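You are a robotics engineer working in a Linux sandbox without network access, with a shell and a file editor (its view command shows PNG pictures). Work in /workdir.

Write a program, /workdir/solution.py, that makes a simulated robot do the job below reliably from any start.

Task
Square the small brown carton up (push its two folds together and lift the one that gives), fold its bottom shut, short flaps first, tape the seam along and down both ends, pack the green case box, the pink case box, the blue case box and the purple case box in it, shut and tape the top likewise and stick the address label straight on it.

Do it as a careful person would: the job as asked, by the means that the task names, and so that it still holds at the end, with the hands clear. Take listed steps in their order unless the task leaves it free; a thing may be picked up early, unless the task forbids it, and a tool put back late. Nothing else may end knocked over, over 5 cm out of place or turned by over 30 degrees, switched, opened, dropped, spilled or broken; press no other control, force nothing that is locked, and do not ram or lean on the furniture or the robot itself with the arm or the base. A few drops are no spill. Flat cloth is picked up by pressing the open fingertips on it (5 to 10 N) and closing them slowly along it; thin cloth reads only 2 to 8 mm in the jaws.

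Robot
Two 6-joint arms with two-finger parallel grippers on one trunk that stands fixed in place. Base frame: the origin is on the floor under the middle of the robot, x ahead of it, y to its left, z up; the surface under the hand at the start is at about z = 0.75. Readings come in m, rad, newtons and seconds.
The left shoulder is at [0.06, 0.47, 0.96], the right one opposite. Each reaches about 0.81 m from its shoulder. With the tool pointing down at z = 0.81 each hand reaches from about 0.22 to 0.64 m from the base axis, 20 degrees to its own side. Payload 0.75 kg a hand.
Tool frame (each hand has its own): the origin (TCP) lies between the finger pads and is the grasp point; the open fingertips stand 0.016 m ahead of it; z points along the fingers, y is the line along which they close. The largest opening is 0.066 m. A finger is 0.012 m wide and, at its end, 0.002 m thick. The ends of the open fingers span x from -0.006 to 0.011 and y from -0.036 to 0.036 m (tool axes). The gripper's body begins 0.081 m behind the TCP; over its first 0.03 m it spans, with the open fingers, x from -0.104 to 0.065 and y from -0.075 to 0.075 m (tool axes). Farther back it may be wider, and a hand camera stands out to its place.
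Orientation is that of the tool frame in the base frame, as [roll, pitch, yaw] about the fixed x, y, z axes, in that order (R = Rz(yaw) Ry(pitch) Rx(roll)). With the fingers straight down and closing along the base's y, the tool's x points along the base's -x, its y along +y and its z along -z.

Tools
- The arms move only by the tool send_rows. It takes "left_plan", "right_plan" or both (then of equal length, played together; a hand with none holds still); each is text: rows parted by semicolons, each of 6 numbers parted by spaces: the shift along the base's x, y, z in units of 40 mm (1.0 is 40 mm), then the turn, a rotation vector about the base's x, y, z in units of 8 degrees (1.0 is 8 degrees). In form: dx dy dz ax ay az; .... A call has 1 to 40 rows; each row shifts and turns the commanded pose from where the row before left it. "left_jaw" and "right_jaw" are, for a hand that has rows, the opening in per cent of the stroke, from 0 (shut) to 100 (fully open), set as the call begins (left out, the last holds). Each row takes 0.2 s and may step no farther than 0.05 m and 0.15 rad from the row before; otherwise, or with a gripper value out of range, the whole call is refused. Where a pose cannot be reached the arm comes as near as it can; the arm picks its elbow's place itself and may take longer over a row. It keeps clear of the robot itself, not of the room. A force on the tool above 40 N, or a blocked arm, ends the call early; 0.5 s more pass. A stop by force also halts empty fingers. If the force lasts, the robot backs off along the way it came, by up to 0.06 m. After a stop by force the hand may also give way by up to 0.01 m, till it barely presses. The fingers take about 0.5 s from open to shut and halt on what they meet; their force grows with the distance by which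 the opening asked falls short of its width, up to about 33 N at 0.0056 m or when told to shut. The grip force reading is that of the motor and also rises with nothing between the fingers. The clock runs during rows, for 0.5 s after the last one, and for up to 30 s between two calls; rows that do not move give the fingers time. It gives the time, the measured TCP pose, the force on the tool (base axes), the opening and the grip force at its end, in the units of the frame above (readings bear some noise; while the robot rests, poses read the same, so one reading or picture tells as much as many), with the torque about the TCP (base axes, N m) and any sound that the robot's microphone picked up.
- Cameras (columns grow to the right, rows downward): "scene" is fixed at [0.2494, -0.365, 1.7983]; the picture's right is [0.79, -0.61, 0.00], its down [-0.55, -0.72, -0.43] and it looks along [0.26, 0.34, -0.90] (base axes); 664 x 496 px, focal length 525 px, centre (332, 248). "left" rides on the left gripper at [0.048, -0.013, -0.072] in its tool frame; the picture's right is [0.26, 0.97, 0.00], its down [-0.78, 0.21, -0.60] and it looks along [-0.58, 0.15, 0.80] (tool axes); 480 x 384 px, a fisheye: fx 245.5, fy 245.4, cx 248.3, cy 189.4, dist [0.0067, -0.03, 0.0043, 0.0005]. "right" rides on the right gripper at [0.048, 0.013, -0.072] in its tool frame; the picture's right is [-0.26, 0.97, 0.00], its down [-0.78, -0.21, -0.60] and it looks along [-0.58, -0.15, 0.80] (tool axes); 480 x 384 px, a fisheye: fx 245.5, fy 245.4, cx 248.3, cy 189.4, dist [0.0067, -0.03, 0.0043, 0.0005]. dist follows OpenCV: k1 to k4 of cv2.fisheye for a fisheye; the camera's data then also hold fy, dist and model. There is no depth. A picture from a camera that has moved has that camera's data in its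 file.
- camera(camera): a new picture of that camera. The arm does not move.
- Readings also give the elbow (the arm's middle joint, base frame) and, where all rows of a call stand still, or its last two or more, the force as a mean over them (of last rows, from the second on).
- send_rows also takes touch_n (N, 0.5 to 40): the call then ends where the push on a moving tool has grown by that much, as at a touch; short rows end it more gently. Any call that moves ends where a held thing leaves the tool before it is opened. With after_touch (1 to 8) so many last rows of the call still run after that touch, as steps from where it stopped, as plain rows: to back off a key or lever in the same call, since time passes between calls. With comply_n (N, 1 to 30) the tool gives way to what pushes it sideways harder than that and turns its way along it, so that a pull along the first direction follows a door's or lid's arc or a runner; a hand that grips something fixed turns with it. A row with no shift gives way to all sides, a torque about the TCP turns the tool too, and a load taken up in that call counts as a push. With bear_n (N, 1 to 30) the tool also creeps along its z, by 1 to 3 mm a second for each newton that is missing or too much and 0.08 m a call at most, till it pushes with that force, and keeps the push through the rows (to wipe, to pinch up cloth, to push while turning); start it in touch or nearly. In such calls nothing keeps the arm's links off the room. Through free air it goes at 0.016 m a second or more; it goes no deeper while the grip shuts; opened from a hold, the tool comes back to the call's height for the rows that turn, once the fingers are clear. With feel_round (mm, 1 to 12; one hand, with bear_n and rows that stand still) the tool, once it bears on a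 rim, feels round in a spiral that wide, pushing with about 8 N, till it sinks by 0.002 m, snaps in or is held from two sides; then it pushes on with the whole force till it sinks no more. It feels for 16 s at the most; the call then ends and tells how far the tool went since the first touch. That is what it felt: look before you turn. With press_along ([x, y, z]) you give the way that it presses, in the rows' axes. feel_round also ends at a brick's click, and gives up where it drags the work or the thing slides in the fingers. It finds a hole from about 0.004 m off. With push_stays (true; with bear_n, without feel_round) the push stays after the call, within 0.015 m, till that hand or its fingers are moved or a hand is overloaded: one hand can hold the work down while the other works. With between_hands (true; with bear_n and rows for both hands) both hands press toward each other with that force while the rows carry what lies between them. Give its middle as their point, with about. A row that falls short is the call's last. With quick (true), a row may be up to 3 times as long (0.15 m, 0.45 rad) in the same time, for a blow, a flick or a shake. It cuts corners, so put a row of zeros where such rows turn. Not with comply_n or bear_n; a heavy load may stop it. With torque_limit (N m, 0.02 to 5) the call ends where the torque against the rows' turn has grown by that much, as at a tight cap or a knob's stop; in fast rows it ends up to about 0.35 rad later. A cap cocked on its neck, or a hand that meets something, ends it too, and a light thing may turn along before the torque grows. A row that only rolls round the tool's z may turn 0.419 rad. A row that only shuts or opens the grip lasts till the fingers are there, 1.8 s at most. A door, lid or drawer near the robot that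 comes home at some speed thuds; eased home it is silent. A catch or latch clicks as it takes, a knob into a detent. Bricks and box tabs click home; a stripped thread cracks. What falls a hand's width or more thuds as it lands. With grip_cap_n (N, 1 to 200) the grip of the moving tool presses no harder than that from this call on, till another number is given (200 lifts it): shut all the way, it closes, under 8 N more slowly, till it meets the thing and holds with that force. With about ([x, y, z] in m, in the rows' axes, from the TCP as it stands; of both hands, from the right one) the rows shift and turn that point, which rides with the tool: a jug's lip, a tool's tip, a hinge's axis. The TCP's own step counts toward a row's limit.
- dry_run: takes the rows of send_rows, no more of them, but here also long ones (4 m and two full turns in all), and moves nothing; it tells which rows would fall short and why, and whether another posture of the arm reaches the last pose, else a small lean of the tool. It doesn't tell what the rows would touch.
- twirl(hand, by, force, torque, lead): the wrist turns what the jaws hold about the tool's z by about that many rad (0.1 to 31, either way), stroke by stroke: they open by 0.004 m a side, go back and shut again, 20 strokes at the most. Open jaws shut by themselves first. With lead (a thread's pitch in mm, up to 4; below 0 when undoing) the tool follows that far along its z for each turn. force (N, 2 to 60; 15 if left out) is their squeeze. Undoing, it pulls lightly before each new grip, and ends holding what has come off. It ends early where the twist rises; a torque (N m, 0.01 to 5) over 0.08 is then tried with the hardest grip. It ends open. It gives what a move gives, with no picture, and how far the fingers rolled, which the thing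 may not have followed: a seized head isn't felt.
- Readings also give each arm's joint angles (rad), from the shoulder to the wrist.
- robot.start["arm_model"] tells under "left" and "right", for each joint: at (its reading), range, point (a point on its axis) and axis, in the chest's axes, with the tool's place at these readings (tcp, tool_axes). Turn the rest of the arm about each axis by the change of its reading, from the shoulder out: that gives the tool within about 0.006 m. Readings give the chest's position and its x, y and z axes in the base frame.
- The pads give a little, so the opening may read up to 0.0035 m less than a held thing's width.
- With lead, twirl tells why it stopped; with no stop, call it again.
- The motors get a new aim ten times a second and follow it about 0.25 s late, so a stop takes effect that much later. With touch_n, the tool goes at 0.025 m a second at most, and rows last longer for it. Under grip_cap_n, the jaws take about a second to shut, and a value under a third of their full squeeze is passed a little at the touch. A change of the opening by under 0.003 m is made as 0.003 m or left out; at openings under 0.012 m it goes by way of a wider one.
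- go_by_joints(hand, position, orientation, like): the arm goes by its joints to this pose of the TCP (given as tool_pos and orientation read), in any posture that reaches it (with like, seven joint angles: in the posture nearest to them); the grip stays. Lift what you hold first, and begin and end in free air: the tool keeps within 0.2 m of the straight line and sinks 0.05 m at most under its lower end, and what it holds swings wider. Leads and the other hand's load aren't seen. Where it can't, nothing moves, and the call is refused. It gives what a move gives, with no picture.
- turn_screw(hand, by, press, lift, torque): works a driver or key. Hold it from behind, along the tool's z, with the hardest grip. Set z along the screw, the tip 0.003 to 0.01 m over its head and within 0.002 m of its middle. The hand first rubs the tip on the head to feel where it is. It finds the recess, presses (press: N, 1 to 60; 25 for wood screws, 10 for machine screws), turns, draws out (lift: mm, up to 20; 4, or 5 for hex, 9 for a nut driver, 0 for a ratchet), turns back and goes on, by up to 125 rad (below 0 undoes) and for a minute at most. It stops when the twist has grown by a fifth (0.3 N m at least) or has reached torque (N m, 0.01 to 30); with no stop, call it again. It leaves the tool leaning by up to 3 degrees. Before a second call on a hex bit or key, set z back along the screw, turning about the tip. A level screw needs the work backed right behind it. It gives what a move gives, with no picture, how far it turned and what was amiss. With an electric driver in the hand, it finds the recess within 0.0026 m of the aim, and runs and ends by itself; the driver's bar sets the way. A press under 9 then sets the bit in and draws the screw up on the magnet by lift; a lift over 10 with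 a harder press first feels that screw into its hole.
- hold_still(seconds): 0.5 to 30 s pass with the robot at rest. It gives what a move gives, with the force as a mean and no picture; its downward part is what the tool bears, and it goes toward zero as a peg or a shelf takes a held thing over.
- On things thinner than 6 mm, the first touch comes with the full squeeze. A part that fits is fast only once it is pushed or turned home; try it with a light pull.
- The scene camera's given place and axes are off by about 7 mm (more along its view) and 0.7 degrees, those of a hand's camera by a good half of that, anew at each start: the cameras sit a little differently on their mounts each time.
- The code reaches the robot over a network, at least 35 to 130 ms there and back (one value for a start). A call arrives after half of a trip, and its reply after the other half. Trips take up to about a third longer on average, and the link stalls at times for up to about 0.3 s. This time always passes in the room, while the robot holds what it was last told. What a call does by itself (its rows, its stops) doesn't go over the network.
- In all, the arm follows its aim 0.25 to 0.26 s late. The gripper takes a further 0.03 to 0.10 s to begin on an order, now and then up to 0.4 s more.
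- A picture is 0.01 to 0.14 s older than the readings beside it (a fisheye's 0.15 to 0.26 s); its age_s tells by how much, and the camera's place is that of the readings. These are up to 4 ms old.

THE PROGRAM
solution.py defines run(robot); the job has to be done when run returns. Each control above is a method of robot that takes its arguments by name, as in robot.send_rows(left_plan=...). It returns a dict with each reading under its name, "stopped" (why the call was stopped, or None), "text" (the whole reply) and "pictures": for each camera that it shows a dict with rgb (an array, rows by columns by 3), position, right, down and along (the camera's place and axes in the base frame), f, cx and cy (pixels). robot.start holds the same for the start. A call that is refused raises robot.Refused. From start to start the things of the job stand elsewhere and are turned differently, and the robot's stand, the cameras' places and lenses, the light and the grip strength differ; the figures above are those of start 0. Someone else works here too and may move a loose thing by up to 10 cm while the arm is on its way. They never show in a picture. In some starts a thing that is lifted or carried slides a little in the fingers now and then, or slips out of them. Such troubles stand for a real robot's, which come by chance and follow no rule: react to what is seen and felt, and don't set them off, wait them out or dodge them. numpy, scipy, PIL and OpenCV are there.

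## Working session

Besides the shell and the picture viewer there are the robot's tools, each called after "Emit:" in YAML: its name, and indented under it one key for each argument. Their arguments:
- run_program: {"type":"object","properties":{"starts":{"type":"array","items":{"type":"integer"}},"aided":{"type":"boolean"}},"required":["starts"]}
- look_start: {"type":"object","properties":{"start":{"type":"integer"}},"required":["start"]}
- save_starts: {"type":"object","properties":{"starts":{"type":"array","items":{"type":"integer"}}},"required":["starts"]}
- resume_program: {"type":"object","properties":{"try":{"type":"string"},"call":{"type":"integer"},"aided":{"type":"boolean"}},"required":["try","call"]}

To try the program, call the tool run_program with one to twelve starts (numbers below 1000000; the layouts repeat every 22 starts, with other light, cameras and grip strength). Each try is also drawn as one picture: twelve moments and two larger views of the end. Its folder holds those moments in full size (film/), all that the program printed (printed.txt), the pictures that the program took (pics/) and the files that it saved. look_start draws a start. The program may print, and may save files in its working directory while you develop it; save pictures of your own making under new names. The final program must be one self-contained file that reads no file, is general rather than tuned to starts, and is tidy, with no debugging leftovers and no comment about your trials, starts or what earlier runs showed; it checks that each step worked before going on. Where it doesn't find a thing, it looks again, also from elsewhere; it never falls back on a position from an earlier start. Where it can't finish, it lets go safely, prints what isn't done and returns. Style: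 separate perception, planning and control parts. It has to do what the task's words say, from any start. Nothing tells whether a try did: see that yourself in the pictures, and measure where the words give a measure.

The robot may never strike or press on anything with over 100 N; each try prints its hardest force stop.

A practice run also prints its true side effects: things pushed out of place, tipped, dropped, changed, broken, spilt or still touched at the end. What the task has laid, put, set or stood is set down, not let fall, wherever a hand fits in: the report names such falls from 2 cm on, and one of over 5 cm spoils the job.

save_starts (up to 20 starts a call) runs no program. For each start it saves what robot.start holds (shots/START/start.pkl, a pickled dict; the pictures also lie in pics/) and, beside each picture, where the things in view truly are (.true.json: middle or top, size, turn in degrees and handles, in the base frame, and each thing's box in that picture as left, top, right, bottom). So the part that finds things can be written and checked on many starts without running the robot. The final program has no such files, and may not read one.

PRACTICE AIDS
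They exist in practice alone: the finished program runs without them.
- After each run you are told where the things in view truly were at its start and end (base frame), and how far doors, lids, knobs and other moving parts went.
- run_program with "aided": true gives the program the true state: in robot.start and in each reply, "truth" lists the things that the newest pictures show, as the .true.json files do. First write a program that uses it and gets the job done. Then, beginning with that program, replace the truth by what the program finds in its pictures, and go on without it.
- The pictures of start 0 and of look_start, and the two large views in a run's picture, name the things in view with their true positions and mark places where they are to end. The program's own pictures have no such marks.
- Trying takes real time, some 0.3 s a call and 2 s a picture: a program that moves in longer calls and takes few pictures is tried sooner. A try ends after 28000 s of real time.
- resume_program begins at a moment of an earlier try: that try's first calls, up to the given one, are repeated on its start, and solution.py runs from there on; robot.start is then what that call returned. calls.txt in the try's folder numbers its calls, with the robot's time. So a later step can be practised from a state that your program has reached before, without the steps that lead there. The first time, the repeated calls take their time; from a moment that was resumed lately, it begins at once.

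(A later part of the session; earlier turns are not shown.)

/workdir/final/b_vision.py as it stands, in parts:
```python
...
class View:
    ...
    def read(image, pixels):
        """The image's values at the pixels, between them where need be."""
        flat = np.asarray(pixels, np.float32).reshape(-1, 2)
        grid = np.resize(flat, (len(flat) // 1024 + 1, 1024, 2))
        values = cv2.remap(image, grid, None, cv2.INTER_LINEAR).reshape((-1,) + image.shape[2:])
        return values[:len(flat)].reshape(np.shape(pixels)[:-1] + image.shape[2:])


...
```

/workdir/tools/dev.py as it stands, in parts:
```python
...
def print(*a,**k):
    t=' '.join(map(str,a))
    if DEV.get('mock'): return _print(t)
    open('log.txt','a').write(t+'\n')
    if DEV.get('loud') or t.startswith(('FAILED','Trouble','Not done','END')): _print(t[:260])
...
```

View /workdir/view/a.png

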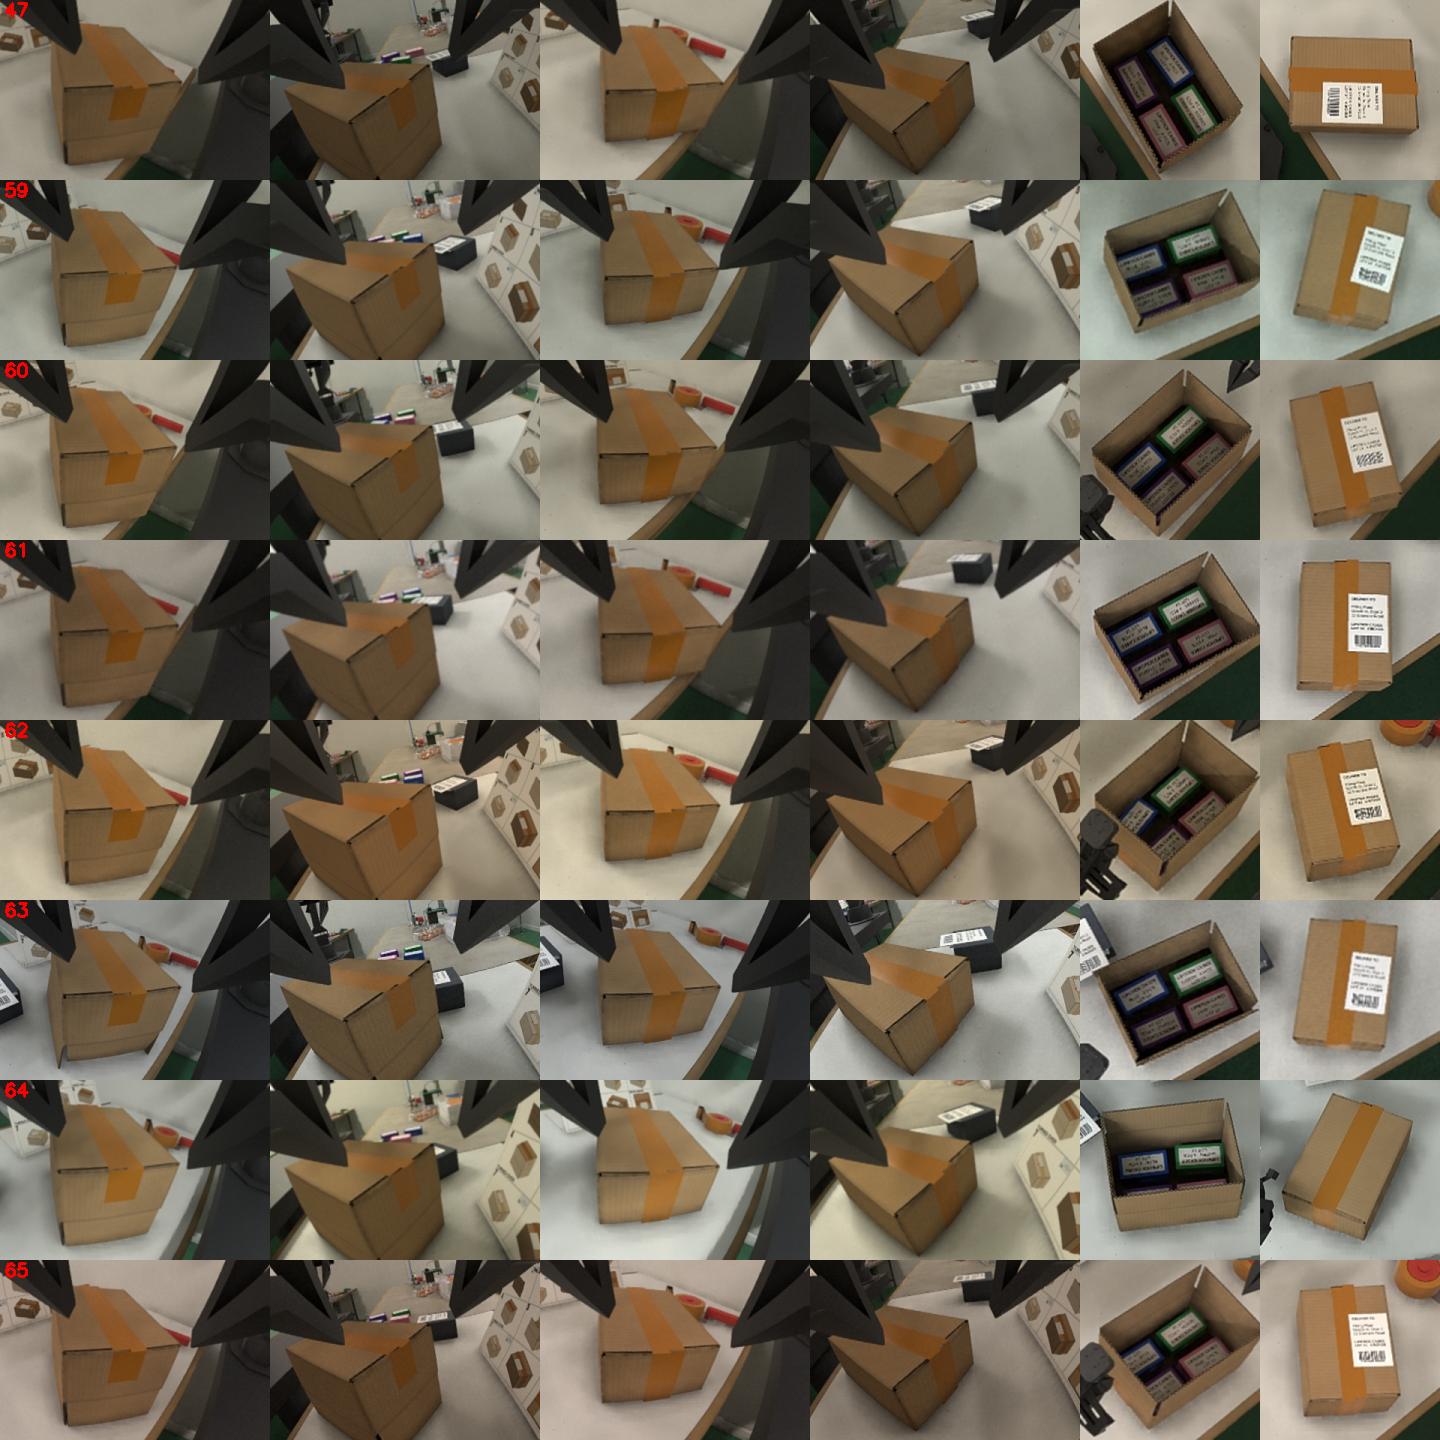

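```bash
cd /workdir && cat final/b_vision.py
```

```text
# ======================================================================================
# Perception: pictures, and edge models fitted to them
# ======================================================================================

# Hues as (log red/green, log blue/green) under white light.
HUES = {'card': (0.20, -0.275), 'tape': (0.40, -0.80), 'red': (0.95, -0.06), 'green': (-0.65, -0.39),
        'pink': (0.37, 0.21), 'blue': (-0.36, 0.64), 'purple': (0.40, 0.73)}


def ramp(x, low, high):
    return np.clip((x - low) / (high - low), 0, 1)


class View:
    """A picture with its lens and the camera's pose; `fix` (a turn and a shift) corrects that pose."""

    def __init__(self, picture, pose, white=None):
        self.rgb = np.asarray(picture['rgb'])
        self.given, self.fix = pose, np.zeros(6)
        self.focal = np.array([picture['f'], picture.get('fy', picture['f'])])
        self.middle = np.array([picture['cx'], picture['cy']]) - 0.5
        self.lens = np.array(picture['dist'], float) if picture.get('model') == 'fisheye' else None
        self.colour = cv2.GaussianBlur(self.rgb.astype(np.float32), (0, 0), 0.7) + 4
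        self.white, bright = self._white(white)
        self.hue = np.log(self.colour[..., ::2] / self.colour[..., 1:2]) - self.white
        self.light = self.colour.mean(2) / bright
        self.maps = {}

    def _white(self, white):
        """The hue of white (found among the lightest pixels unless it is given), and its brightness."""
        c = self.colour[::4, ::4].reshape(-1, 3)
        c = c[c.max(1) < 257]
        hue, dimmest = np.log(c[:, ::2] / c[:, 1:2]), c.min(1)
        if white is None:
            white = np.median(hue[dimmest >= np.percentile(dimmest, 94)], 0)
        grey = (np.linalg.norm(hue - white, axis=1) < 0.1) & (dimmest > 0.5 * np.percentile(dimmest, 97))
        return white, np.percentile(c[grey].mean(1), 75) if grey.sum() > 50 else 190.0

    def like(self, stuff):
        """For each pixel, from 0 to 1, how much it looks like that stuff."""
        if stuff not in self.maps:
            grey = 1 - ramp(np.linalg.norm(self.hue, axis=2), 0.16, 0.28)
            if stuff == 'dark':
                m = np.maximum(grey * (1 - ramp(self.light, 0.38, 0.50)), 1 - ramp(self.light, 0.10, 0.16))
            elif stuff == 'slate':
                m = grey * (1 - ramp(self.light, 0.55, 0.72))
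            elif stuff == 'white':
                m = grey * ramp(self.light, 0.60, 0.85)
            else:
                size = norm(HUES[stuff])
                a, b = unit(HUES[stuff])
                along = self.hue[..., 0] * a + self.hue[..., 1] * b
                across = np.abs(self.hue[..., 0] * b - self.hue[..., 1] * a) / np.maximum(along, 0.1)
                least = 0.62 if stuff == 'tape' else 0.45
                m = (ramp(along / size, least, least + 0.25) * (1 - ramp(across, 0.26, 0.42))
                     * ramp(self.light, 0.10, 0.18))
            self.maps[stuff] = m.astype(np.float32)
        return self.maps[stuff]

    def discount(self, mask):
        """Takes those pixels as telling nothing about card."""
        self.maps.update(card=self.like('card') * (1 - mask) + mask / 2, dark=np.maximum(self.like('dark'), mask))

    def pose(self, fix=None):
        fix = self.fix if fix is None else fix
        return self.given[0] + fix[3:], turn(fix[:3]) @ self.given[1]

    def _bend(self, angle):
        k, a2 = self.lens, angle * angle
        return 1 + a2 * (k[0] + a2 * (k[1] + a2 * (k[2] + a2 * k[3])))

    def project(self, points, fix=None):
        place, axes = self.pose(fix)
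        P = (np.asarray(points, float) - place) @ axes
        if self.lens is None:
            return P[..., :2] / np.maximum(P[..., 2:], 1e-6) * self.focal + self.middle
        r = np.maximum(np.hypot(P[..., 0], P[..., 1]), 1e-9)
        angle = np.minimum(np.arctan2(r, P[..., 2]), 1.7)
        return P[..., :2] * (angle * self._bend(angle) / r)[..., None] * self.focal + self.middle

    def rays(self, pixels, fix=None):
        m = (np.asarray(pixels, float) - self.middle) / self.focal
        r = np.maximum(np.hypot(m[..., 0], m[..., 1]), 1e-9)
        angle = np.arctan(r) if self.lens is None else r
        if self.lens is not None:
            for _ in range(8):
                angle = np.minimum(r / self._bend(angle), 1.7)
        d = np.concatenate([m * (np.sin(angle) / r)[..., None], np.cos(angle)[..., None]], -1)
        return d @ self.pose(fix)[1].T

    def on_level(self, pixels, height):
        place, d = self.pose()[0], self.rays(pixels)
        return place + d * ((height - place[2]) / np.minimum(d[..., 2], -1e-3))[..., None]

    def shows(self, pixels, margin=4):
        rows, columns = self.light.shape
        inside = ((pixels > margin) & (pixels < [columns - 1 - margin, rows - 1 - margin])).all(-1)
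        if self.lens is None:
            return inside
        return inside & (np.linalg.norm(pixels - self.middle, axis=-1) < 0.98 * self.focal[0])

    @staticmethod
    def read(image, pixels):
        """The image's values at the pixels, between them where need be."""
        flat = np.asarray(pixels, np.float32).reshape(-1, 2)
        grid = np.resize(flat, (len(flat) // 1024 + 1, 1024, 2))
        values = cv2.remap(image, grid, None, cv2.INTER_LINEAR).reshape((-1,) + image.shape[2:])
        return values[:len(flat)].reshape(np.shape(pixels)[:-1] + image.shape[2:])


class Shape:
    """Flat panels, each a corner and two sides at right angles, with its stuff and thickness."""

    def __init__(self, panels, stuff, thick):
        self.panels, self.stuff, self.thick = np.asarray(panels, float), list(stuff), np.asarray(thick, float)
        normals = np.cross(self.panels[:, 1], self.panels[:, 2])
        self.normals = normals / np.linalg.norm(normals, axis=1, keepdims=True)

    @classmethod
    def joined(cls, shapes):
        return cls(np.concatenate([s.panels for s in shapes]), sum((s.stuff for s in shapes), []),
                   np.concatenate([s.thick for s in shapes]))

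    @classmethod
    def block(cls, middle, size, stuff='', axes=np.eye(3)):
        sides = axes.T * np.array(size)[:, None]
        corner = np.array(middle) - sides.sum(0) / 2
        return cls([(corner + sides[k] * end, sides[k - 1], sides[k - 2]) for k in range(3) for end in (0, 1)],
                   [stuff] * 6, [0] * 6)

    @classmethod
    def drum(cls, middle, radius, height, stuff, sides=14):
        """A cylinder about z, as a prism whose ends are each a fan of strips."""
        panels, half, radius = [], math.pi / sides * radius, radius * 0.993
        for k in range(sides):
            out, round_ = rz(360 * k / sides)[:, :2].T
            corner = np.array(middle) + out * radius - round_ * half - Z * height / 2
            panels.append((corner, 2 * half * round_, height * Z))
            if k < sides / 2:
                panels += [(corner + end * height * Z, 2 * half * round_, -2 * radius * out) for end in (0, 1)]
        return cls(panels, [stuff] * len(panels), [0] * len(panels))

    def placed(self, place, axes):
        panels = self.panels @ axes.T
        panels[:, 0] += place
        return Shape(panels, self.stuff, self.thick)

    def points(self, panel, where):
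        p = self.panels[panel]
        return p[:, 0] + p[:, 1] * where[:, :1] + p[:, 2] * where[:, 1:]

    def cast(self, origin, rays):
        """For each ray the distance to the first panel that it meets, and which that is (-1: none)."""
        corner = self.panels[:, 0] - origin
        slope = rays @ self.normals.T
        far = (corner * self.normals).sum(1) / np.where(np.abs(slope) < 1e-9, 1e-9, slope)
        hit = far > 0
        for side in (self.panels[:, 1], self.panels[:, 2]):
            share = (far * (rays @ side.T) - (corner * side).sum(1)) / (side * side).sum(1)
            hit &= (share >= 0) & (share <= 1)
        far = np.where(hit, far, np.inf)
        return far.min(1), np.where(hit.any(1), far.argmin(1), -1)

    def distance(self, points):
        """How far each point is from the nearest panel."""
        corner, square = self.panels[:, 0], 0.0
        for side in (self.panels[:, 1], self.panels[:, 2]):
            length = np.linalg.norm(side, axis=1)
            along = (points @ side.T - (corner * side).sum(1)) / length
            square = square + (along - np.clip(along, 0, length)) ** 2
        square = square + (points @ self.normals.T - (corner * self.normals).sum(1)) ** 2
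        return (np.sqrt(square) - self.thick / 2).min(-1)

    def rims(self, spacing):
        """Points along the panels' edges: panel, place on it, and the edge's direction there."""
        lengths = np.linalg.norm(self.panels[:, 1:], axis=2).ravel()
        counts = np.maximum(1, np.round(lengths / spacing)).astype(int)
        side = np.repeat(np.arange(len(counts)), counts)
        share = (np.arange(len(side)) - np.repeat(np.cumsum(counts) - counts, counts) + 0.5) / counts[side]
        side, share, end = np.tile(side, 2), np.tile(share, 2), np.repeat([0.0, 1.0], len(side))
        where = np.where(side[:, None] % 2, np.column_stack([end, share]), np.column_stack([share, end]))
        return side // 2, where, self.panels[side // 2, 1 + side % 2] / lengths[side, None]


class Edges:
    """The edges of a shape that a view should show, with the stuff on either side of them."""

    def __init__(self, view, shape, fix, spacing=0.008):
        place = view.pose(fix)[0]
        panel, where, along = shape.rims(spacing)
        points = shape.points(panel, where)
        far = np.linalg.norm(points - place, axis=1)
        keep = np.flatnonzero(view.shows(view.project(points, fix)))
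        keep = keep[shape.cast(place, (points[keep] - place) / far[keep, None])[0] > far[keep] - 0.002]
        keep = keep[np.unique(np.round(points[keep] * 2000), axis=0, return_index=True)[1]]
        panel, where, points = panel[keep], where[keep], points[keep]
        pixels = view.project(points, fix)
        tangent = view.project(points + 0.001 * along[keep], fix) - pixels
        across = tangent[:, ::-1] * [1, -1] / np.maximum(np.linalg.norm(tangent, axis=1, keepdims=True), 1e-9)
        rays = [view.rays(pixels + s * across, fix) for s in (-0.7, 0.7)]
        (far_a, a), (far_b, b) = [shape.cast(place, r) for r in rays]
        stuff = np.array(shape.stuff + [''])
        bent = np.abs((shape.normals[a] * shape.normals[b]).sum(1)) < 0.85
        apart = np.abs(np.minimum(far_a, 9) - np.minimum(far_b, 9)) > 0.015
        differ = stuff[a] != stuff[b]
        broad = [stuff[shape.cast(place, view.rays(pixels + s * across, fix))[1]] == stuff[side] for s, side in ((-3, a), (3, b))]
        keep = (differ | ((a != b) & (bent | apart))) & broad[0] & broad[1]
        outward = (rays[1] - rays[0]) * ((b < 0) * 1.0 - (a < 0))[:, None]
        lift = np.sign((outward * shape.normals[panel]).sum(1)) * shape.thick[panel] / 2
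        self.view, self.panel, self.where, self.across = view, panel[keep], where[keep], across[keep]
        self.lift, self.sides, self.outline = lift[keep], (stuff[a][keep], stuff[b][keep]), differ[keep]

    def points(self, shape, first=0, chosen=slice(None)):
        """The edge points on that shape, whose panels are counted from `first` on."""
        panel = self.panel[chosen] - first
        return shape.points(panel, self.where[chosen]) + shape.normals[panel] * self.lift[chosen, None]

    def search(self, pixels, reach):
        """Across each edge: how far off the picture's edge is, how clear it is, and whether an arm hides it."""
        view, steps = self.view, np.arange(-reach - 3, reach + 4)
        spots = pixels[:, None] + steps[None, :, None] * self.across[:, None]
        colour = np.log(view.read(view.colour, spots) + 10)
        change = np.linalg.norm(colour[:, 4:-2] - colour[:, 2:-4], axis=2)
        before, after = slice(1, -5), slice(5, -1)
        agrees = np.zeros(change.shape)
        for stuff in (set(self.sides[0]) | set(self.sides[1])) - {''}:
            like = view.read(view.like(stuff), spots)
            a, b = (self.sides[0] == stuff)[:, None], (self.sides[1] == stuff)[:, None]
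            step = (like[:, before] - like[:, after]) * (a * 1.0 - b)
            agrees = np.maximum(agrees, np.where(a & b, like[:, before] * like[:, after], step))
        dark = view.read(view.like('dark'), spots)
        a, b = [~np.isin(side, ('dark', 'slate'))[:, None] for side in self.sides]
        hidden = np.maximum(dark[:, before] * a, dark[:, after] * b)
        score = agrees * (1 - hidden) * change / (change + 0.15) * np.exp(-0.4 * (steps[3:-3] / reach) ** 2)
        row, best = np.arange(len(score)), score.argmax(1)
        for _ in range(3):
            best = np.clip(best, 1, score.shape[1] - 2)
            left, peak, right = [change[row, best + k] for k in (-1, 0, 1)]
            off = best - reach + np.clip(0.5 * (right - left) / np.maximum(2 * peak - left - right, 1e-6), -0.6, 0.6)
            best = best + np.argmax([left, peak, right], 0) - 1
        return off, ramp(score.max(1), 0.12, 0.35), hidden[:, reach] > 0.5


class Fit:
    """The numbers of some models and a view's fix, fitted to the edges in that view.

    `models` maps names to (build, numbers, indices of the free numbers). The unknowns are the fix and then each
    model's free numbers; `mean` and `covariance` tell what is known of them before, and `state` starts there."""

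    def __init__(self, view, models, mean, covariance, reaches, start=None):
        self.view, self.models, self.mean, self.prior = view, models, mean, np.linalg.inv(covariance)
        self.state, self.nudge = (mean if start is None else start).copy(), 0.02 * np.sqrt(np.diag(covariance))
        ends = 6 + np.cumsum([len(free) for _, _, free in models.values()])
        self.slots = {name: np.arange(end - len(models[name][2]), end) for name, end in zip(models, ends)}
        self.covariance, self.agreed, self.shown = covariance, dict.fromkeys(models, 0), dict.fromkeys(models, 0)
        self.merit = 0
        for reach in reaches:
            self._improve(reach)

    def numbers(self, name, state=None):
        _, numbers, free = self.models[name]
        numbers = np.array(numbers, float)
        numbers[free] = (self.state if state is None else state)[self.slots[name]]
        return numbers

    def match(self, name):
        """The share of the thing's outline, as far as no arm hides it, that lies on an edge in the picture."""
        return self.agreed[name] / max(1, self.shown[name])

    def _improve(self, reach):
        view, fix = self.view, self.state[:6]
        shapes = {name: build(self.numbers(name)) for name, (build, _, _) in self.models.items()}
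        whole = Shape.joined(list(shapes.values()))
        edges = Edges(view, whole, fix)
        if not len(edges.panel):
            return
        points = edges.points(whole)
        pixels = view.project(points, fix)
        off, clear, hidden = edges.search(pixels, reach)
        slope, nudges, own, first = np.zeros((len(off), len(self.state))), np.diag(self.nudge), {}, 0
        for j in range(6):
            slope[:, j] = ((view.project(points, fix + nudges[j, :6]) - pixels) * edges.across).sum(1)
        for name, shape in shapes.items():
            mine = own[name] = (edges.panel >= first) & (edges.panel < first + len(shape.panels))
            for j in self.slots[name] if mine.any() else ():
                moved = edges.points(self.models[name][0](self.numbers(name, self.state + nudges[j])), first, mine)
                slope[mine, j] = ((view.project(moved, fix) - pixels[mine]) * edges.across[mine]).sum(1)
            first += len(shape.panels)
        slope /= self.nudge
        step, left = np.zeros(len(self.state)), off
        for width in np.array([0.6, 0.4, 0.28, 0.2, 0.2]) * max(reach, 4):
            weight = clear * np.where(edges.outline, 1, 0.35) / (1 + (left / width) ** 2) ** 2 / max(1.5, width) ** 2
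            self.covariance = np.linalg.inv(slope.T @ (slope * weight[:, None]) + self.prior)
            step = self.covariance @ (slope.T @ (weight * off) + self.prior @ (self.mean - self.state))
            left = off - slope @ step
        self.state += step
        good = (np.abs(left) < 1.6) & (clear > 0.3)
        for name, mine in own.items():
            self.agreed[name] = int((good & mine & edges.outline).sum())
            self.shown[name] = int(((good | ~hidden) & mine & edges.outline).sum())
        self.merit = good.sum() - (~good & ~hidden) @ np.where(edges.outline, 5, 3)


def patches(view, stuff, height, radius, count, core=None):
    """The places on a level over the work table where that stuff makes a patch, maybe round a core of another."""
    cell = 0.005
    grid = np.stack(np.broadcast_arrays(*np.ix_(np.arange(0.1, 0.9, cell), np.arange(-0.9, 0.7, cell)), height), -1)
    pixels = view.project(grid)
    usable = view.shows(pixels) & (grid[..., 0] > 0.25)

    def spread(what, share):
        return cv2.GaussianBlur(view.read(view.like(what), pixels) * usable, (0, 0), share * radius / cell)

    score = spread(stuff, 0.55) - spread(stuff, 1.3)
    score *= (spread(core, 0.2) if core else 1) * (np.abs(grid[..., 0] - 0.53) < 0.25)
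    found = []
    while len(found) < count and score.max() > 0.02:
        found.append(grid.reshape(-1, 3)[score.argmax()])
        score[np.linalg.norm(grid - found[-1], axis=2) < radius] = 0
    return found


def table_rim(view):
    """The pixels of the wooden rim along the table's front, which has the card's hue."""
    xs, ys, tried = np.arange(0.15, 0.40, 0.002), np.arange(-0.7, 0.5, 0.01), []
    for slope in np.arange(-0.04, 0.041, 0.005):
        pixels = view.project(np.stack(np.broadcast_arrays(xs[:, None] + slope * ys, ys, TABLE), -1))
        usable = view.shows(pixels) * (1 - view.read(view.like('dark'), pixels))
        share = (view.read(view.like('card'), pixels) * usable).sum(1) / np.maximum(usable.sum(1), 25)
        rise = share[4:] - share[:-4]
        outer = rise[:-25].argmax()
        inner = outer + 5 + rise[outer + 5:outer + 25].argmin()
        tried.append((rise[outer] - rise[inner], slope, xs[outer + 2], xs[inner + 2]))
    _, slope, outer, inner = max(tried)
    x, y, _ = view.on_level(np.indices(view.light.shape)[::-1].transpose(1, 2, 0), TABLE).transpose(2, 0, 1)
    return cv2.dilate(((x - slope * y > outer) & (x - slope * y < inner)).astype(np.float32), np.ones((3, 3)))


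def slide_to_fit(view, shape, middle, shift, swing):
    """The level shift and the turn about `middle` that lay the shape's outline best on the picture."""
    edges, stuff = Edges(view, shape, view.fix, 0.014), shape.stuff[0]
    way = ((edges.sides[0] == stuff) & (edges.sides[1] == '')) * 1.0 - ((edges.sides[1] == stuff) & (edges.sides[0] == ''))
    if np.count_nonzero(way) < 6:
        return np.zeros(3)
    points = edges.points(shape)[way != 0]
    distance = norm(middle - view.pose()[0])
    step = min(0.008, max(0.03 * distance, shift / 12))
    blur = 0.6 * step * view.focal[0] / distance
    image = cv2.GaussianBlur(view.like(stuff), (0, 0), blur)
    pixels, far = view.project(points), np.linalg.norm(points - view.pose()[0], axis=1, keepdims=True)
    out = (view.rays(pixels + 1.2 * blur * (edges.across * way[:, None])[way != 0]) - view.rays(pixels)) * far
    line = np.arange(-round(shift / step), round(shift / step) + 1) * step
    shifts = np.array([(a, b, 0) for a in line for b in line if math.hypot(a, b) <= shift + step / 2])
    turns = round(math.radians(swing) * np.linalg.norm((points - middle)[:, :2], axis=1).max() / step / 1.4)
    best, result = -1.0, np.zeros(3)
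    for angle in np.arange(-turns, turns + 1) * swing / max(turns, 1):
        inner, outer = [view.read(image, view.project(middle + (points - middle + s * out) @ rz(angle).T + shifts[:, None]))
                        for s in (-1, 1)]
        score = (inner - outer).mean(1) - 0.15 * np.linalg.norm(shifts, axis=1)
        if score.max() > best:
            best, result = score.max(), np.array([*shifts[score.argmax()][:2], angle])
    return result
```

```bash
cd /workdir && awk 'length>126 {print FILENAME":"FNR":"$0}' final/*.py | cut -c7- | grep -v "^b_" | cut -d: -f1,2 | tr '\n' ' '; which black ruff yapf autopep8 pyflakes flake8 2>/dev/null; python3 -c "import black" 2>&1; python3 -c "import pyflakes" 2>&1; cat tools/ed.py
```

```text
c_things.py:60 c_things.py:156 c_things.py:303 c_things.py:360 d_planning.py:21 e_control.py:133 e_control.py:190 e_control.py:234 g_boxes.py:54 g_boxes.py:98 g_boxes.py:103 g_boxes.py:116 g_boxes.py:118 g_boxes.py:134 g_boxes.py:190 g_boxes.py:205 g_boxes.py:278 g_boxes.py:335 h_erecting.py:48 h_erecting.py:133 h_erecting.py:135 h_erecting.py:139 h_erecting.py:153 h_erecting.py:207 i_folding.py:72 i_folding.py:106 j_taping.py:66 j_taping.py:150 j_taping.py:154 j_taping.py:162 j_taping.py:170 k_label.py:57 k_label.py:104 y_job.py:39 Traceback (most recent call last):
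  File "<string>", line 1, in <module>
    import black
ModuleNotFoundError: No module named 'black'
Traceback (most recent call last):
  File "<string>", line 1, in <module>
    import pyflakes
ModuleNotFoundError: No module named 'pyflakes'
import glob
def sub(f,a,b,n=1):
    f=glob.glob('/workdir/final/%s_*.py'%f)[0] if len(f)==1 else f
    s=open(f).read(); assert s.count(a)==n,(f,a,s.count(a)); open(f,'w').write(s.replace(a,b))
def cut(f,a,b,new):
    """replaces from a up to (not including) b"""
    f=glob.glob('/workdir/final/%s_*.py'%f)[0] if len(f)==1 else f
    s=open(f).read(); assert s.count(a)==1,(f,a,s.count(a)); i=s.index(a); j=s.index(b,i+len(a)) if b else len(s); open(f,'w').write(s[:i]+new+s[j:])
```

```bash
cd /workdir && cp -r final /tmp/final_before_wrap && cat > tools/wrap.py <<'EOF'
"""wraps lines over 120 columns inside brackets; the syntax tree must stay the same"""
import glob,ast,tokenize,io
W=120
def once(src,skip):
    lines=src.split('\n'); toks=list(tokenize.generate_tokens(io.StringIO(src).readline))
    for n,l in enumerate(lines,1):
        if len(l)<=W or l in skip: continue
        stack=[]; C=[]; prev=None
        for t in toks:
            if t.start[0]>n: break
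            if t.start[0]==n and stack and prev and prev.end[0]==n and t.type not in (tokenize.NL,tokenize.NEWLINE):
                kind=None
                if t.string=='for': kind=0
                elif t.string in('if','else','and','or'): kind=1
                elif prev.string==',' and t.string not in ')]}': kind=1
                elif t.string in '+-' and t.string and l[t.end[1]]==' ': kind=2.5
                if kind is not None:
                    a,b=l[:t.start[1]].rstrip(),' '*stack[-1]+l[t.start[1]:]
                    if len(a)<=W and len(b)<=W and len(a)>stack[-1]+8: C.append((len(stack)*3+kind-len(a)/200,a,b))
            if t.type==tokenize.OP and t.string in '([{': stack.append(t.end[1])
            elif t.type==tokenize.OP and t.string in ')]}': stack.pop()
            prev=t
        if C:
            _,a,b=min(C); lines[n-1:n]=[a,b]; print('  '+a+'\n  '+b); return '\n'.join(lines)
        skip.add(l)
for f in sorted(glob.glob('/workdir/final/[a-y]_*.py')):
    src=old=open(f).read(); skip=set()
    while (new:=once(src,skip)): src=new
    assert ast.dump(ast.parse(src))==ast.dump(ast.parse(old)); open(f,'w').write(src)
EOF
python3 tools/wrap.py | cut -c3-; echo ------; awk 'length>120 {print FILENAME":"FNR":"$0}' final/*.py | cut -c7-
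```

```text
        broad = [stuff[shape.cast(place, view.rays(pixels + s * across, fix))[1]] == stuff[side]
                 for s, side in ((-3, a), (3, b))]
        inner, outer = [view.read(image, view.project(middle + (points - middle + s * out) @ rz(angle).T
                                                      + shifts[:, None]))
        return self.hinges[flap] + radius * (self.up * cos(angle)
                                             - self.out[flap] * sin(angle)) + (CARD + gap) * normal, normal
            states += [self.but(roll=-90, shear=shear)
                       for shear in (-88, -70, -50, -25, 0)] + [self.but(roll=0, shear=0)]
                    Shape.block(GUN_HANDLE, (0.127, 0.019, 0.029), 'red'),
                    Shape.drum((0, 0, 0), 0.0115, 0.052, 'dark', 8)])
    return Shape([(first + sum(strips[:k]), strip, LABEL[1] * Y) for k, strip in enumerate(strips)], ['white'] * 6,
                 [0] * 6)
    fits = [Fit(view, models, np.zeros(12), covariance, reaches, np.r_[np.zeros(9), Y * swing * doubt[4]])
            for swing in (0, -1, 1)]
PICTURE_DOUBT = {'left': np.r_[np.radians([0.3] * 3), [0.0015] * 3],
                 'scene': np.r_[np.radians([0.03] * 3), [0.0005] * 3]}
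            lever = np.hstack([np.vstack([joint_axes.T, np.cross(joint_axes, place - points).T]),
                               block_diag(tool, tool)])
            unsure = view.focal[0] * math.sqrt(np.trace(covariance[:3, :3])) > 6 or max(self.doubt(n)[4:].max()
                                                                                        for n in names) > 3.5
            trial.expect('carton', state.numbers,
                         carton_doubt(place=spread, yaw=400 * spread, shear=3 + 5 * lying, upper=8 * (not lying)))
FURNITURE = Shape.joined([Shape.block((-0.13, 0, 0.73), (0.60, 1.6, 0.20)),
                          Shape.block((-0.35, 0, 1.3), (0.2, 0.2, 1.0)),
    return np.array([[x, *side * (box_size(width)[1:] - BOX[2]) * [0.7, 0.5], 0.022] for x in (-0.033, 0, 0.033)
                     for side in (-1, 1)])
        least = min(least, gaps(outer, balls[-7:]).min() + 0.015,
                    (balls[:, 1:3] - balls[:, 3:] - [self.wall, TABLE]).min())
            steps = np.array([np.r_[(p - q) / 0.04, rotvec(R @ S.T) / math.radians(8)]
                              for (p, R), (q, S) in zip(poses, last)])
            plans = {f'{hand}_plan': '; '.join(' '.join(f'{v:.5f}' for v in steps[i])
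                                               for _, steps in rows[first:first + 40])
                    aims[arm.hand].append(legs[arm.hand][1](share) if arm.hand in legs
                                          else (aims[arm.hand] or [arm.aim])[-1])
                    arm.trim = np.clip(arm.trim + 0.8 * np.r_[want_at - at, rotvec(want_axes @ axes.T)], -MOST_TRIM,
                                       MOST_TRIM)
                    before, after = (a + (b - a) * np.clip((a[4] - side * np.sign(a[4])) / (a[4] - b[4]), 0, 1)
                                     for side in (0.3, -0.3))
        options = [(10 * more + 0.02 * abs(steeper), more, steeper) for more in (0, 0.04, 0.09)
                   for steeper in (0, -10, 10)]
        if trial.learn(self.body.view('scene'))['carton'] is False or norm(trial['carton'][:2]
                                                                           - self.carton.middle[:2]) > 0.009:
        pose = fit_held(self.body.view(camera or hand), load.shape, compose(arm.pose, load.pose), inverse(load.pose)[0],
                        doubt, backdrop)
        body.move(0.03, **{hand: arm.goal}, jaws={hand: max(arm.opening, min(arm.gap + 0.014, WIDE))}
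                  if arm.load is None else {}, rest=0.4)
        ways = [nearest(hand, backed(here, back, up), arm.goal)
                for back, up in ((0.05, 0.01), (0.04, 0.03), (0.02, 0.05), (0, 0.06))]
            on = [(*shifted(pose, Z * (0.004 + 0.005 * cos(pitch))), push * (way if k else -Z))
                  for k, pose in enumerate(path)]
        self.body.move(0.04, **{hand: [(*self.arms[hand].pose, -0.5 * force * Z),
                                       shifted(self.arms[hand].pose, Z * 0.05)]})
                grips.append((cost + choose(room, setting_down, places, q, 0.005, laziness=CARRYING_LAZINESS)[2],
                              *grip))
        if not (self.still_there(colour, self.world[colour], hand, leave=(hand, poses[0]))
                and self.reach_in(hand, poses[2], poses[0])):
                self.world.expect(colour, resting_box(*self.world[colour][[0, 1, 3]], widths[0], before[4]),
                                  2 * LYING_DOUBT)
        arm.load = Load(colour, (held[0] * [1, 0, 1], box_grip(*grip[:2])[1].T),
                        Shape.block((0, 0, 0), box_size(before[6]), colour),
        (numbers,), q, _ = choose(body.room(hand, opening=WIDE), make, places, arm.goal, 0.002,
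                                  laziness=CARRYING_LAZINESS)
            spots = [(4 * abs(x - 0.4) + 3 * y, x, y) for x in (0.33, 0.40, 0.47, 0.54)
                     for y in (0.44, 0.50, 0.56, 0.62)]
            if (shape.distance(points).min() > 0.018
                and all(norm(self.world[name][:2] - [x, y]) > 0.115 for name in others)
        return sorted((colour for colour, box in boxes.items() if box[0] < depth
                       and (box[1] < 0.39 or box[4] or colour in self.awkward)),
        (half,), q, _ = choose(room, functools.partial(self._into_slot, slot, width, arm.load.pose), ways, arm.goal,
                               -0.003, 0.008)
            self.world.expect('carton', self.drag('right', 'carton', spot, np.r_[goal.middle[:2], 0], 9, 0.05),
                              FLAT_DOUBT)
            poses = [hand(start + (hanging - start) * [share, share, min(1, 1.2 * share)],
                          tube.yaw + (goal.yaw - tube.yaw) * share,
            poses += [hand(foot + rz(goal.yaw) @ ry(38 * share - 38) @ (to_pinch - X * 0.05 * sin(last_bend * share))
                           - Z * 0.002,
        options = [(abs(yaw - 25) / 40 + bend / 15, yaw, flip, bend) for yaw in (15, 25, 35, 45) for flip in (1, -1)
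                   for bend in (0, 8, 16)]
        tried = [carton.but(place=(wish[0] + dx, wish[1] + dy), yaw=wish[2]) for dx in (0, -0.015)
                 for dy in (0, -0.02, -0.04, 0.02, 0.04)]
        corner = carton.at(0, 0, 0.025 * (carton.lower.min() > 45)) + np.array([HALF_LENGTH + CARD,
                                                                                HALF_WIDTH + CARD]) @ normals
                return self._carry(goal, stages, self._clasp, lambda hand: [(0, roll, 7) for roll in (0, 30, -30)],
                                   WIDE)
                across = [self._corner(hand, carton, 0, *option)[0][1][:, 1] @ carton.out[:2].T
                          for carton in (now, goal)]
            return (*with_tip(tip, pointing(way, np.interp(angle, (0, 90, 140), (40, 48, 61)))),
                    -normal * force * (gap == 0))
        return (*with_tip(carton.at(inset - HALF_LENGTH, -0.025, LONG_RIM + height), pointing(carton.along, 34)),
                -Z * force)
        body.approach('left', lambda: [fork(-0.02, 0.06, 15), fork(0.028, 0, 25),
                                       *[fork(0.028, 0, roll) for roll in rolls],
        body.move(0.04, left=[fork(0.028, 0.006, 20), fork(0.028, -0.004, 25, force=15)],
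                  right=[thumb(0.006), thumb(-0.007, 12)])
        passed = [(*step, 0, 0) for step in ((0, 0, 0.03), (0, 0, 0), (90, 0, 0), (90, 25, 0), (90, 50, 0), (90, 90, 0),
                                             (50, 50, 0.02))]
        if not (self.still_there('gun', self.world['gun'], 'right', 'scene', leave=('right', above))
                and self.reach_in('right', on, above)):
        arm.load = Load('gun', inverse(gun_grip(SETTLED_TILT)), GUN, GUN_BALLS, GUN_WEIGHT,
                        self._raised(self.gripped_at))
        options = [(abs(yaw) / 30 + abs(pitch - 30) / 20, yaw, pitch) for yaw in (0, 15, 30, 45)
                   for pitch in (25, 32, 40)]
            body.move(right=[self._gun_at(-WALL - 0.04, -DEPTH, 80),
                             self._gun_at(-WALL - 0.012, -DEPTH, 84, self.line)])
                            (-END + 0.012, ROLLER, 62, 1, 7), (-0.085, ROLLER, 60, 1, 7), (-0.055, ROLLER, 58, 1, 7),
                            speed=0.04)]
        heard += [self._roll((a, ROLLER, slope, 1, 7), speed=0.05)
                  for a, slope in ((-0.02, 54), (0.03, 46), (0.08, 36), (0.112, 26))]
            return WALL + gap, height, max(10, 10 + 220 * (LOW_ROLLER - self.carton.middle[2] - TOP
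                                                           - height)), -push, push / 5
            heard += self._roll(down(-0.020, 0.016, 0), down(-0.020, 0.008, 0), down(-0.020, 0, 3), down(-0.020, 0, 5),
                                down(-0.030, 0, 5))
        down = shifted(fk('right', self.gripped_at),
                       rigid_pose(self.gun_place)[1] @ (fingers - gun_grip(SETTLED_TILT)[0]))
                found.append((abs(skew) / 10 + 3 * choose(room, laying, [(0, roll, skew)], q, laziness=0.15)[2], roll,
                              skew))
        if not self.scout.sees('feeder', LYING_DOUBT / 2, 'left',
                               'scene') or norm((self.world['feeder'] - before)[:2]) > 0.015:
        self.body.approach('left', lambda: [self._laying(height) for height in LAYING_HEIGHTS], [(0,)],
                           without=['carton'])
        return (*with_tip(carton.at(along, LABEL_ASIDE, TOP + height), pointing(rz(yaw) @ carton.along, pitch)),
                -Z * force)
        lean = body.approach('right', lambda *lean: [self._dab(-0.13, 0.06, *lean),
                                                     *[self._dab(a, 0.01, *lean) for a in spots]],
                pose = fit_held(self.scout.view, LABEL_SHAPE, (place, axes), np.zeros(3), STUCK_DOUBT,
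                                self.carton.shape)
            return self._at(FOLDING_STATION, end + ' short',
                            lambda: self.folding.short_flaps(137 if end == 'bottom' else 124))
                'sticking the label on straight': self.labelling.skew is not None
                and abs(self.labelling.skew) < MOST_SKEW}
------
b_vision.py:343:    way = ((edges.sides[0] == stuff) & (edges.sides[1] == '')) * 1.0 - ((edges.sides[1] == stuff) & (edges.sides[0] == ''))
g_boxes.py:99:        """Makes sure that the hand still holds its load. Takes up how that lies in the fingers, and tells whether it could."""
h_erecting.py:48:        return goal if self._squaring_cost(flat) > self._squaring_cost(goal) + 0.8 and norm(goal.middle - flat.middle) > 0.01 else None
j_taping.py:17:    """The tool's pose in the gun's frame. It grips deep and from behind, so that the handle's tail bears on the hand."""
j_taping.py:32:        """The tool's pose with the roller there, measured from the middle of the top, and the handle raised by `slope`."""
```

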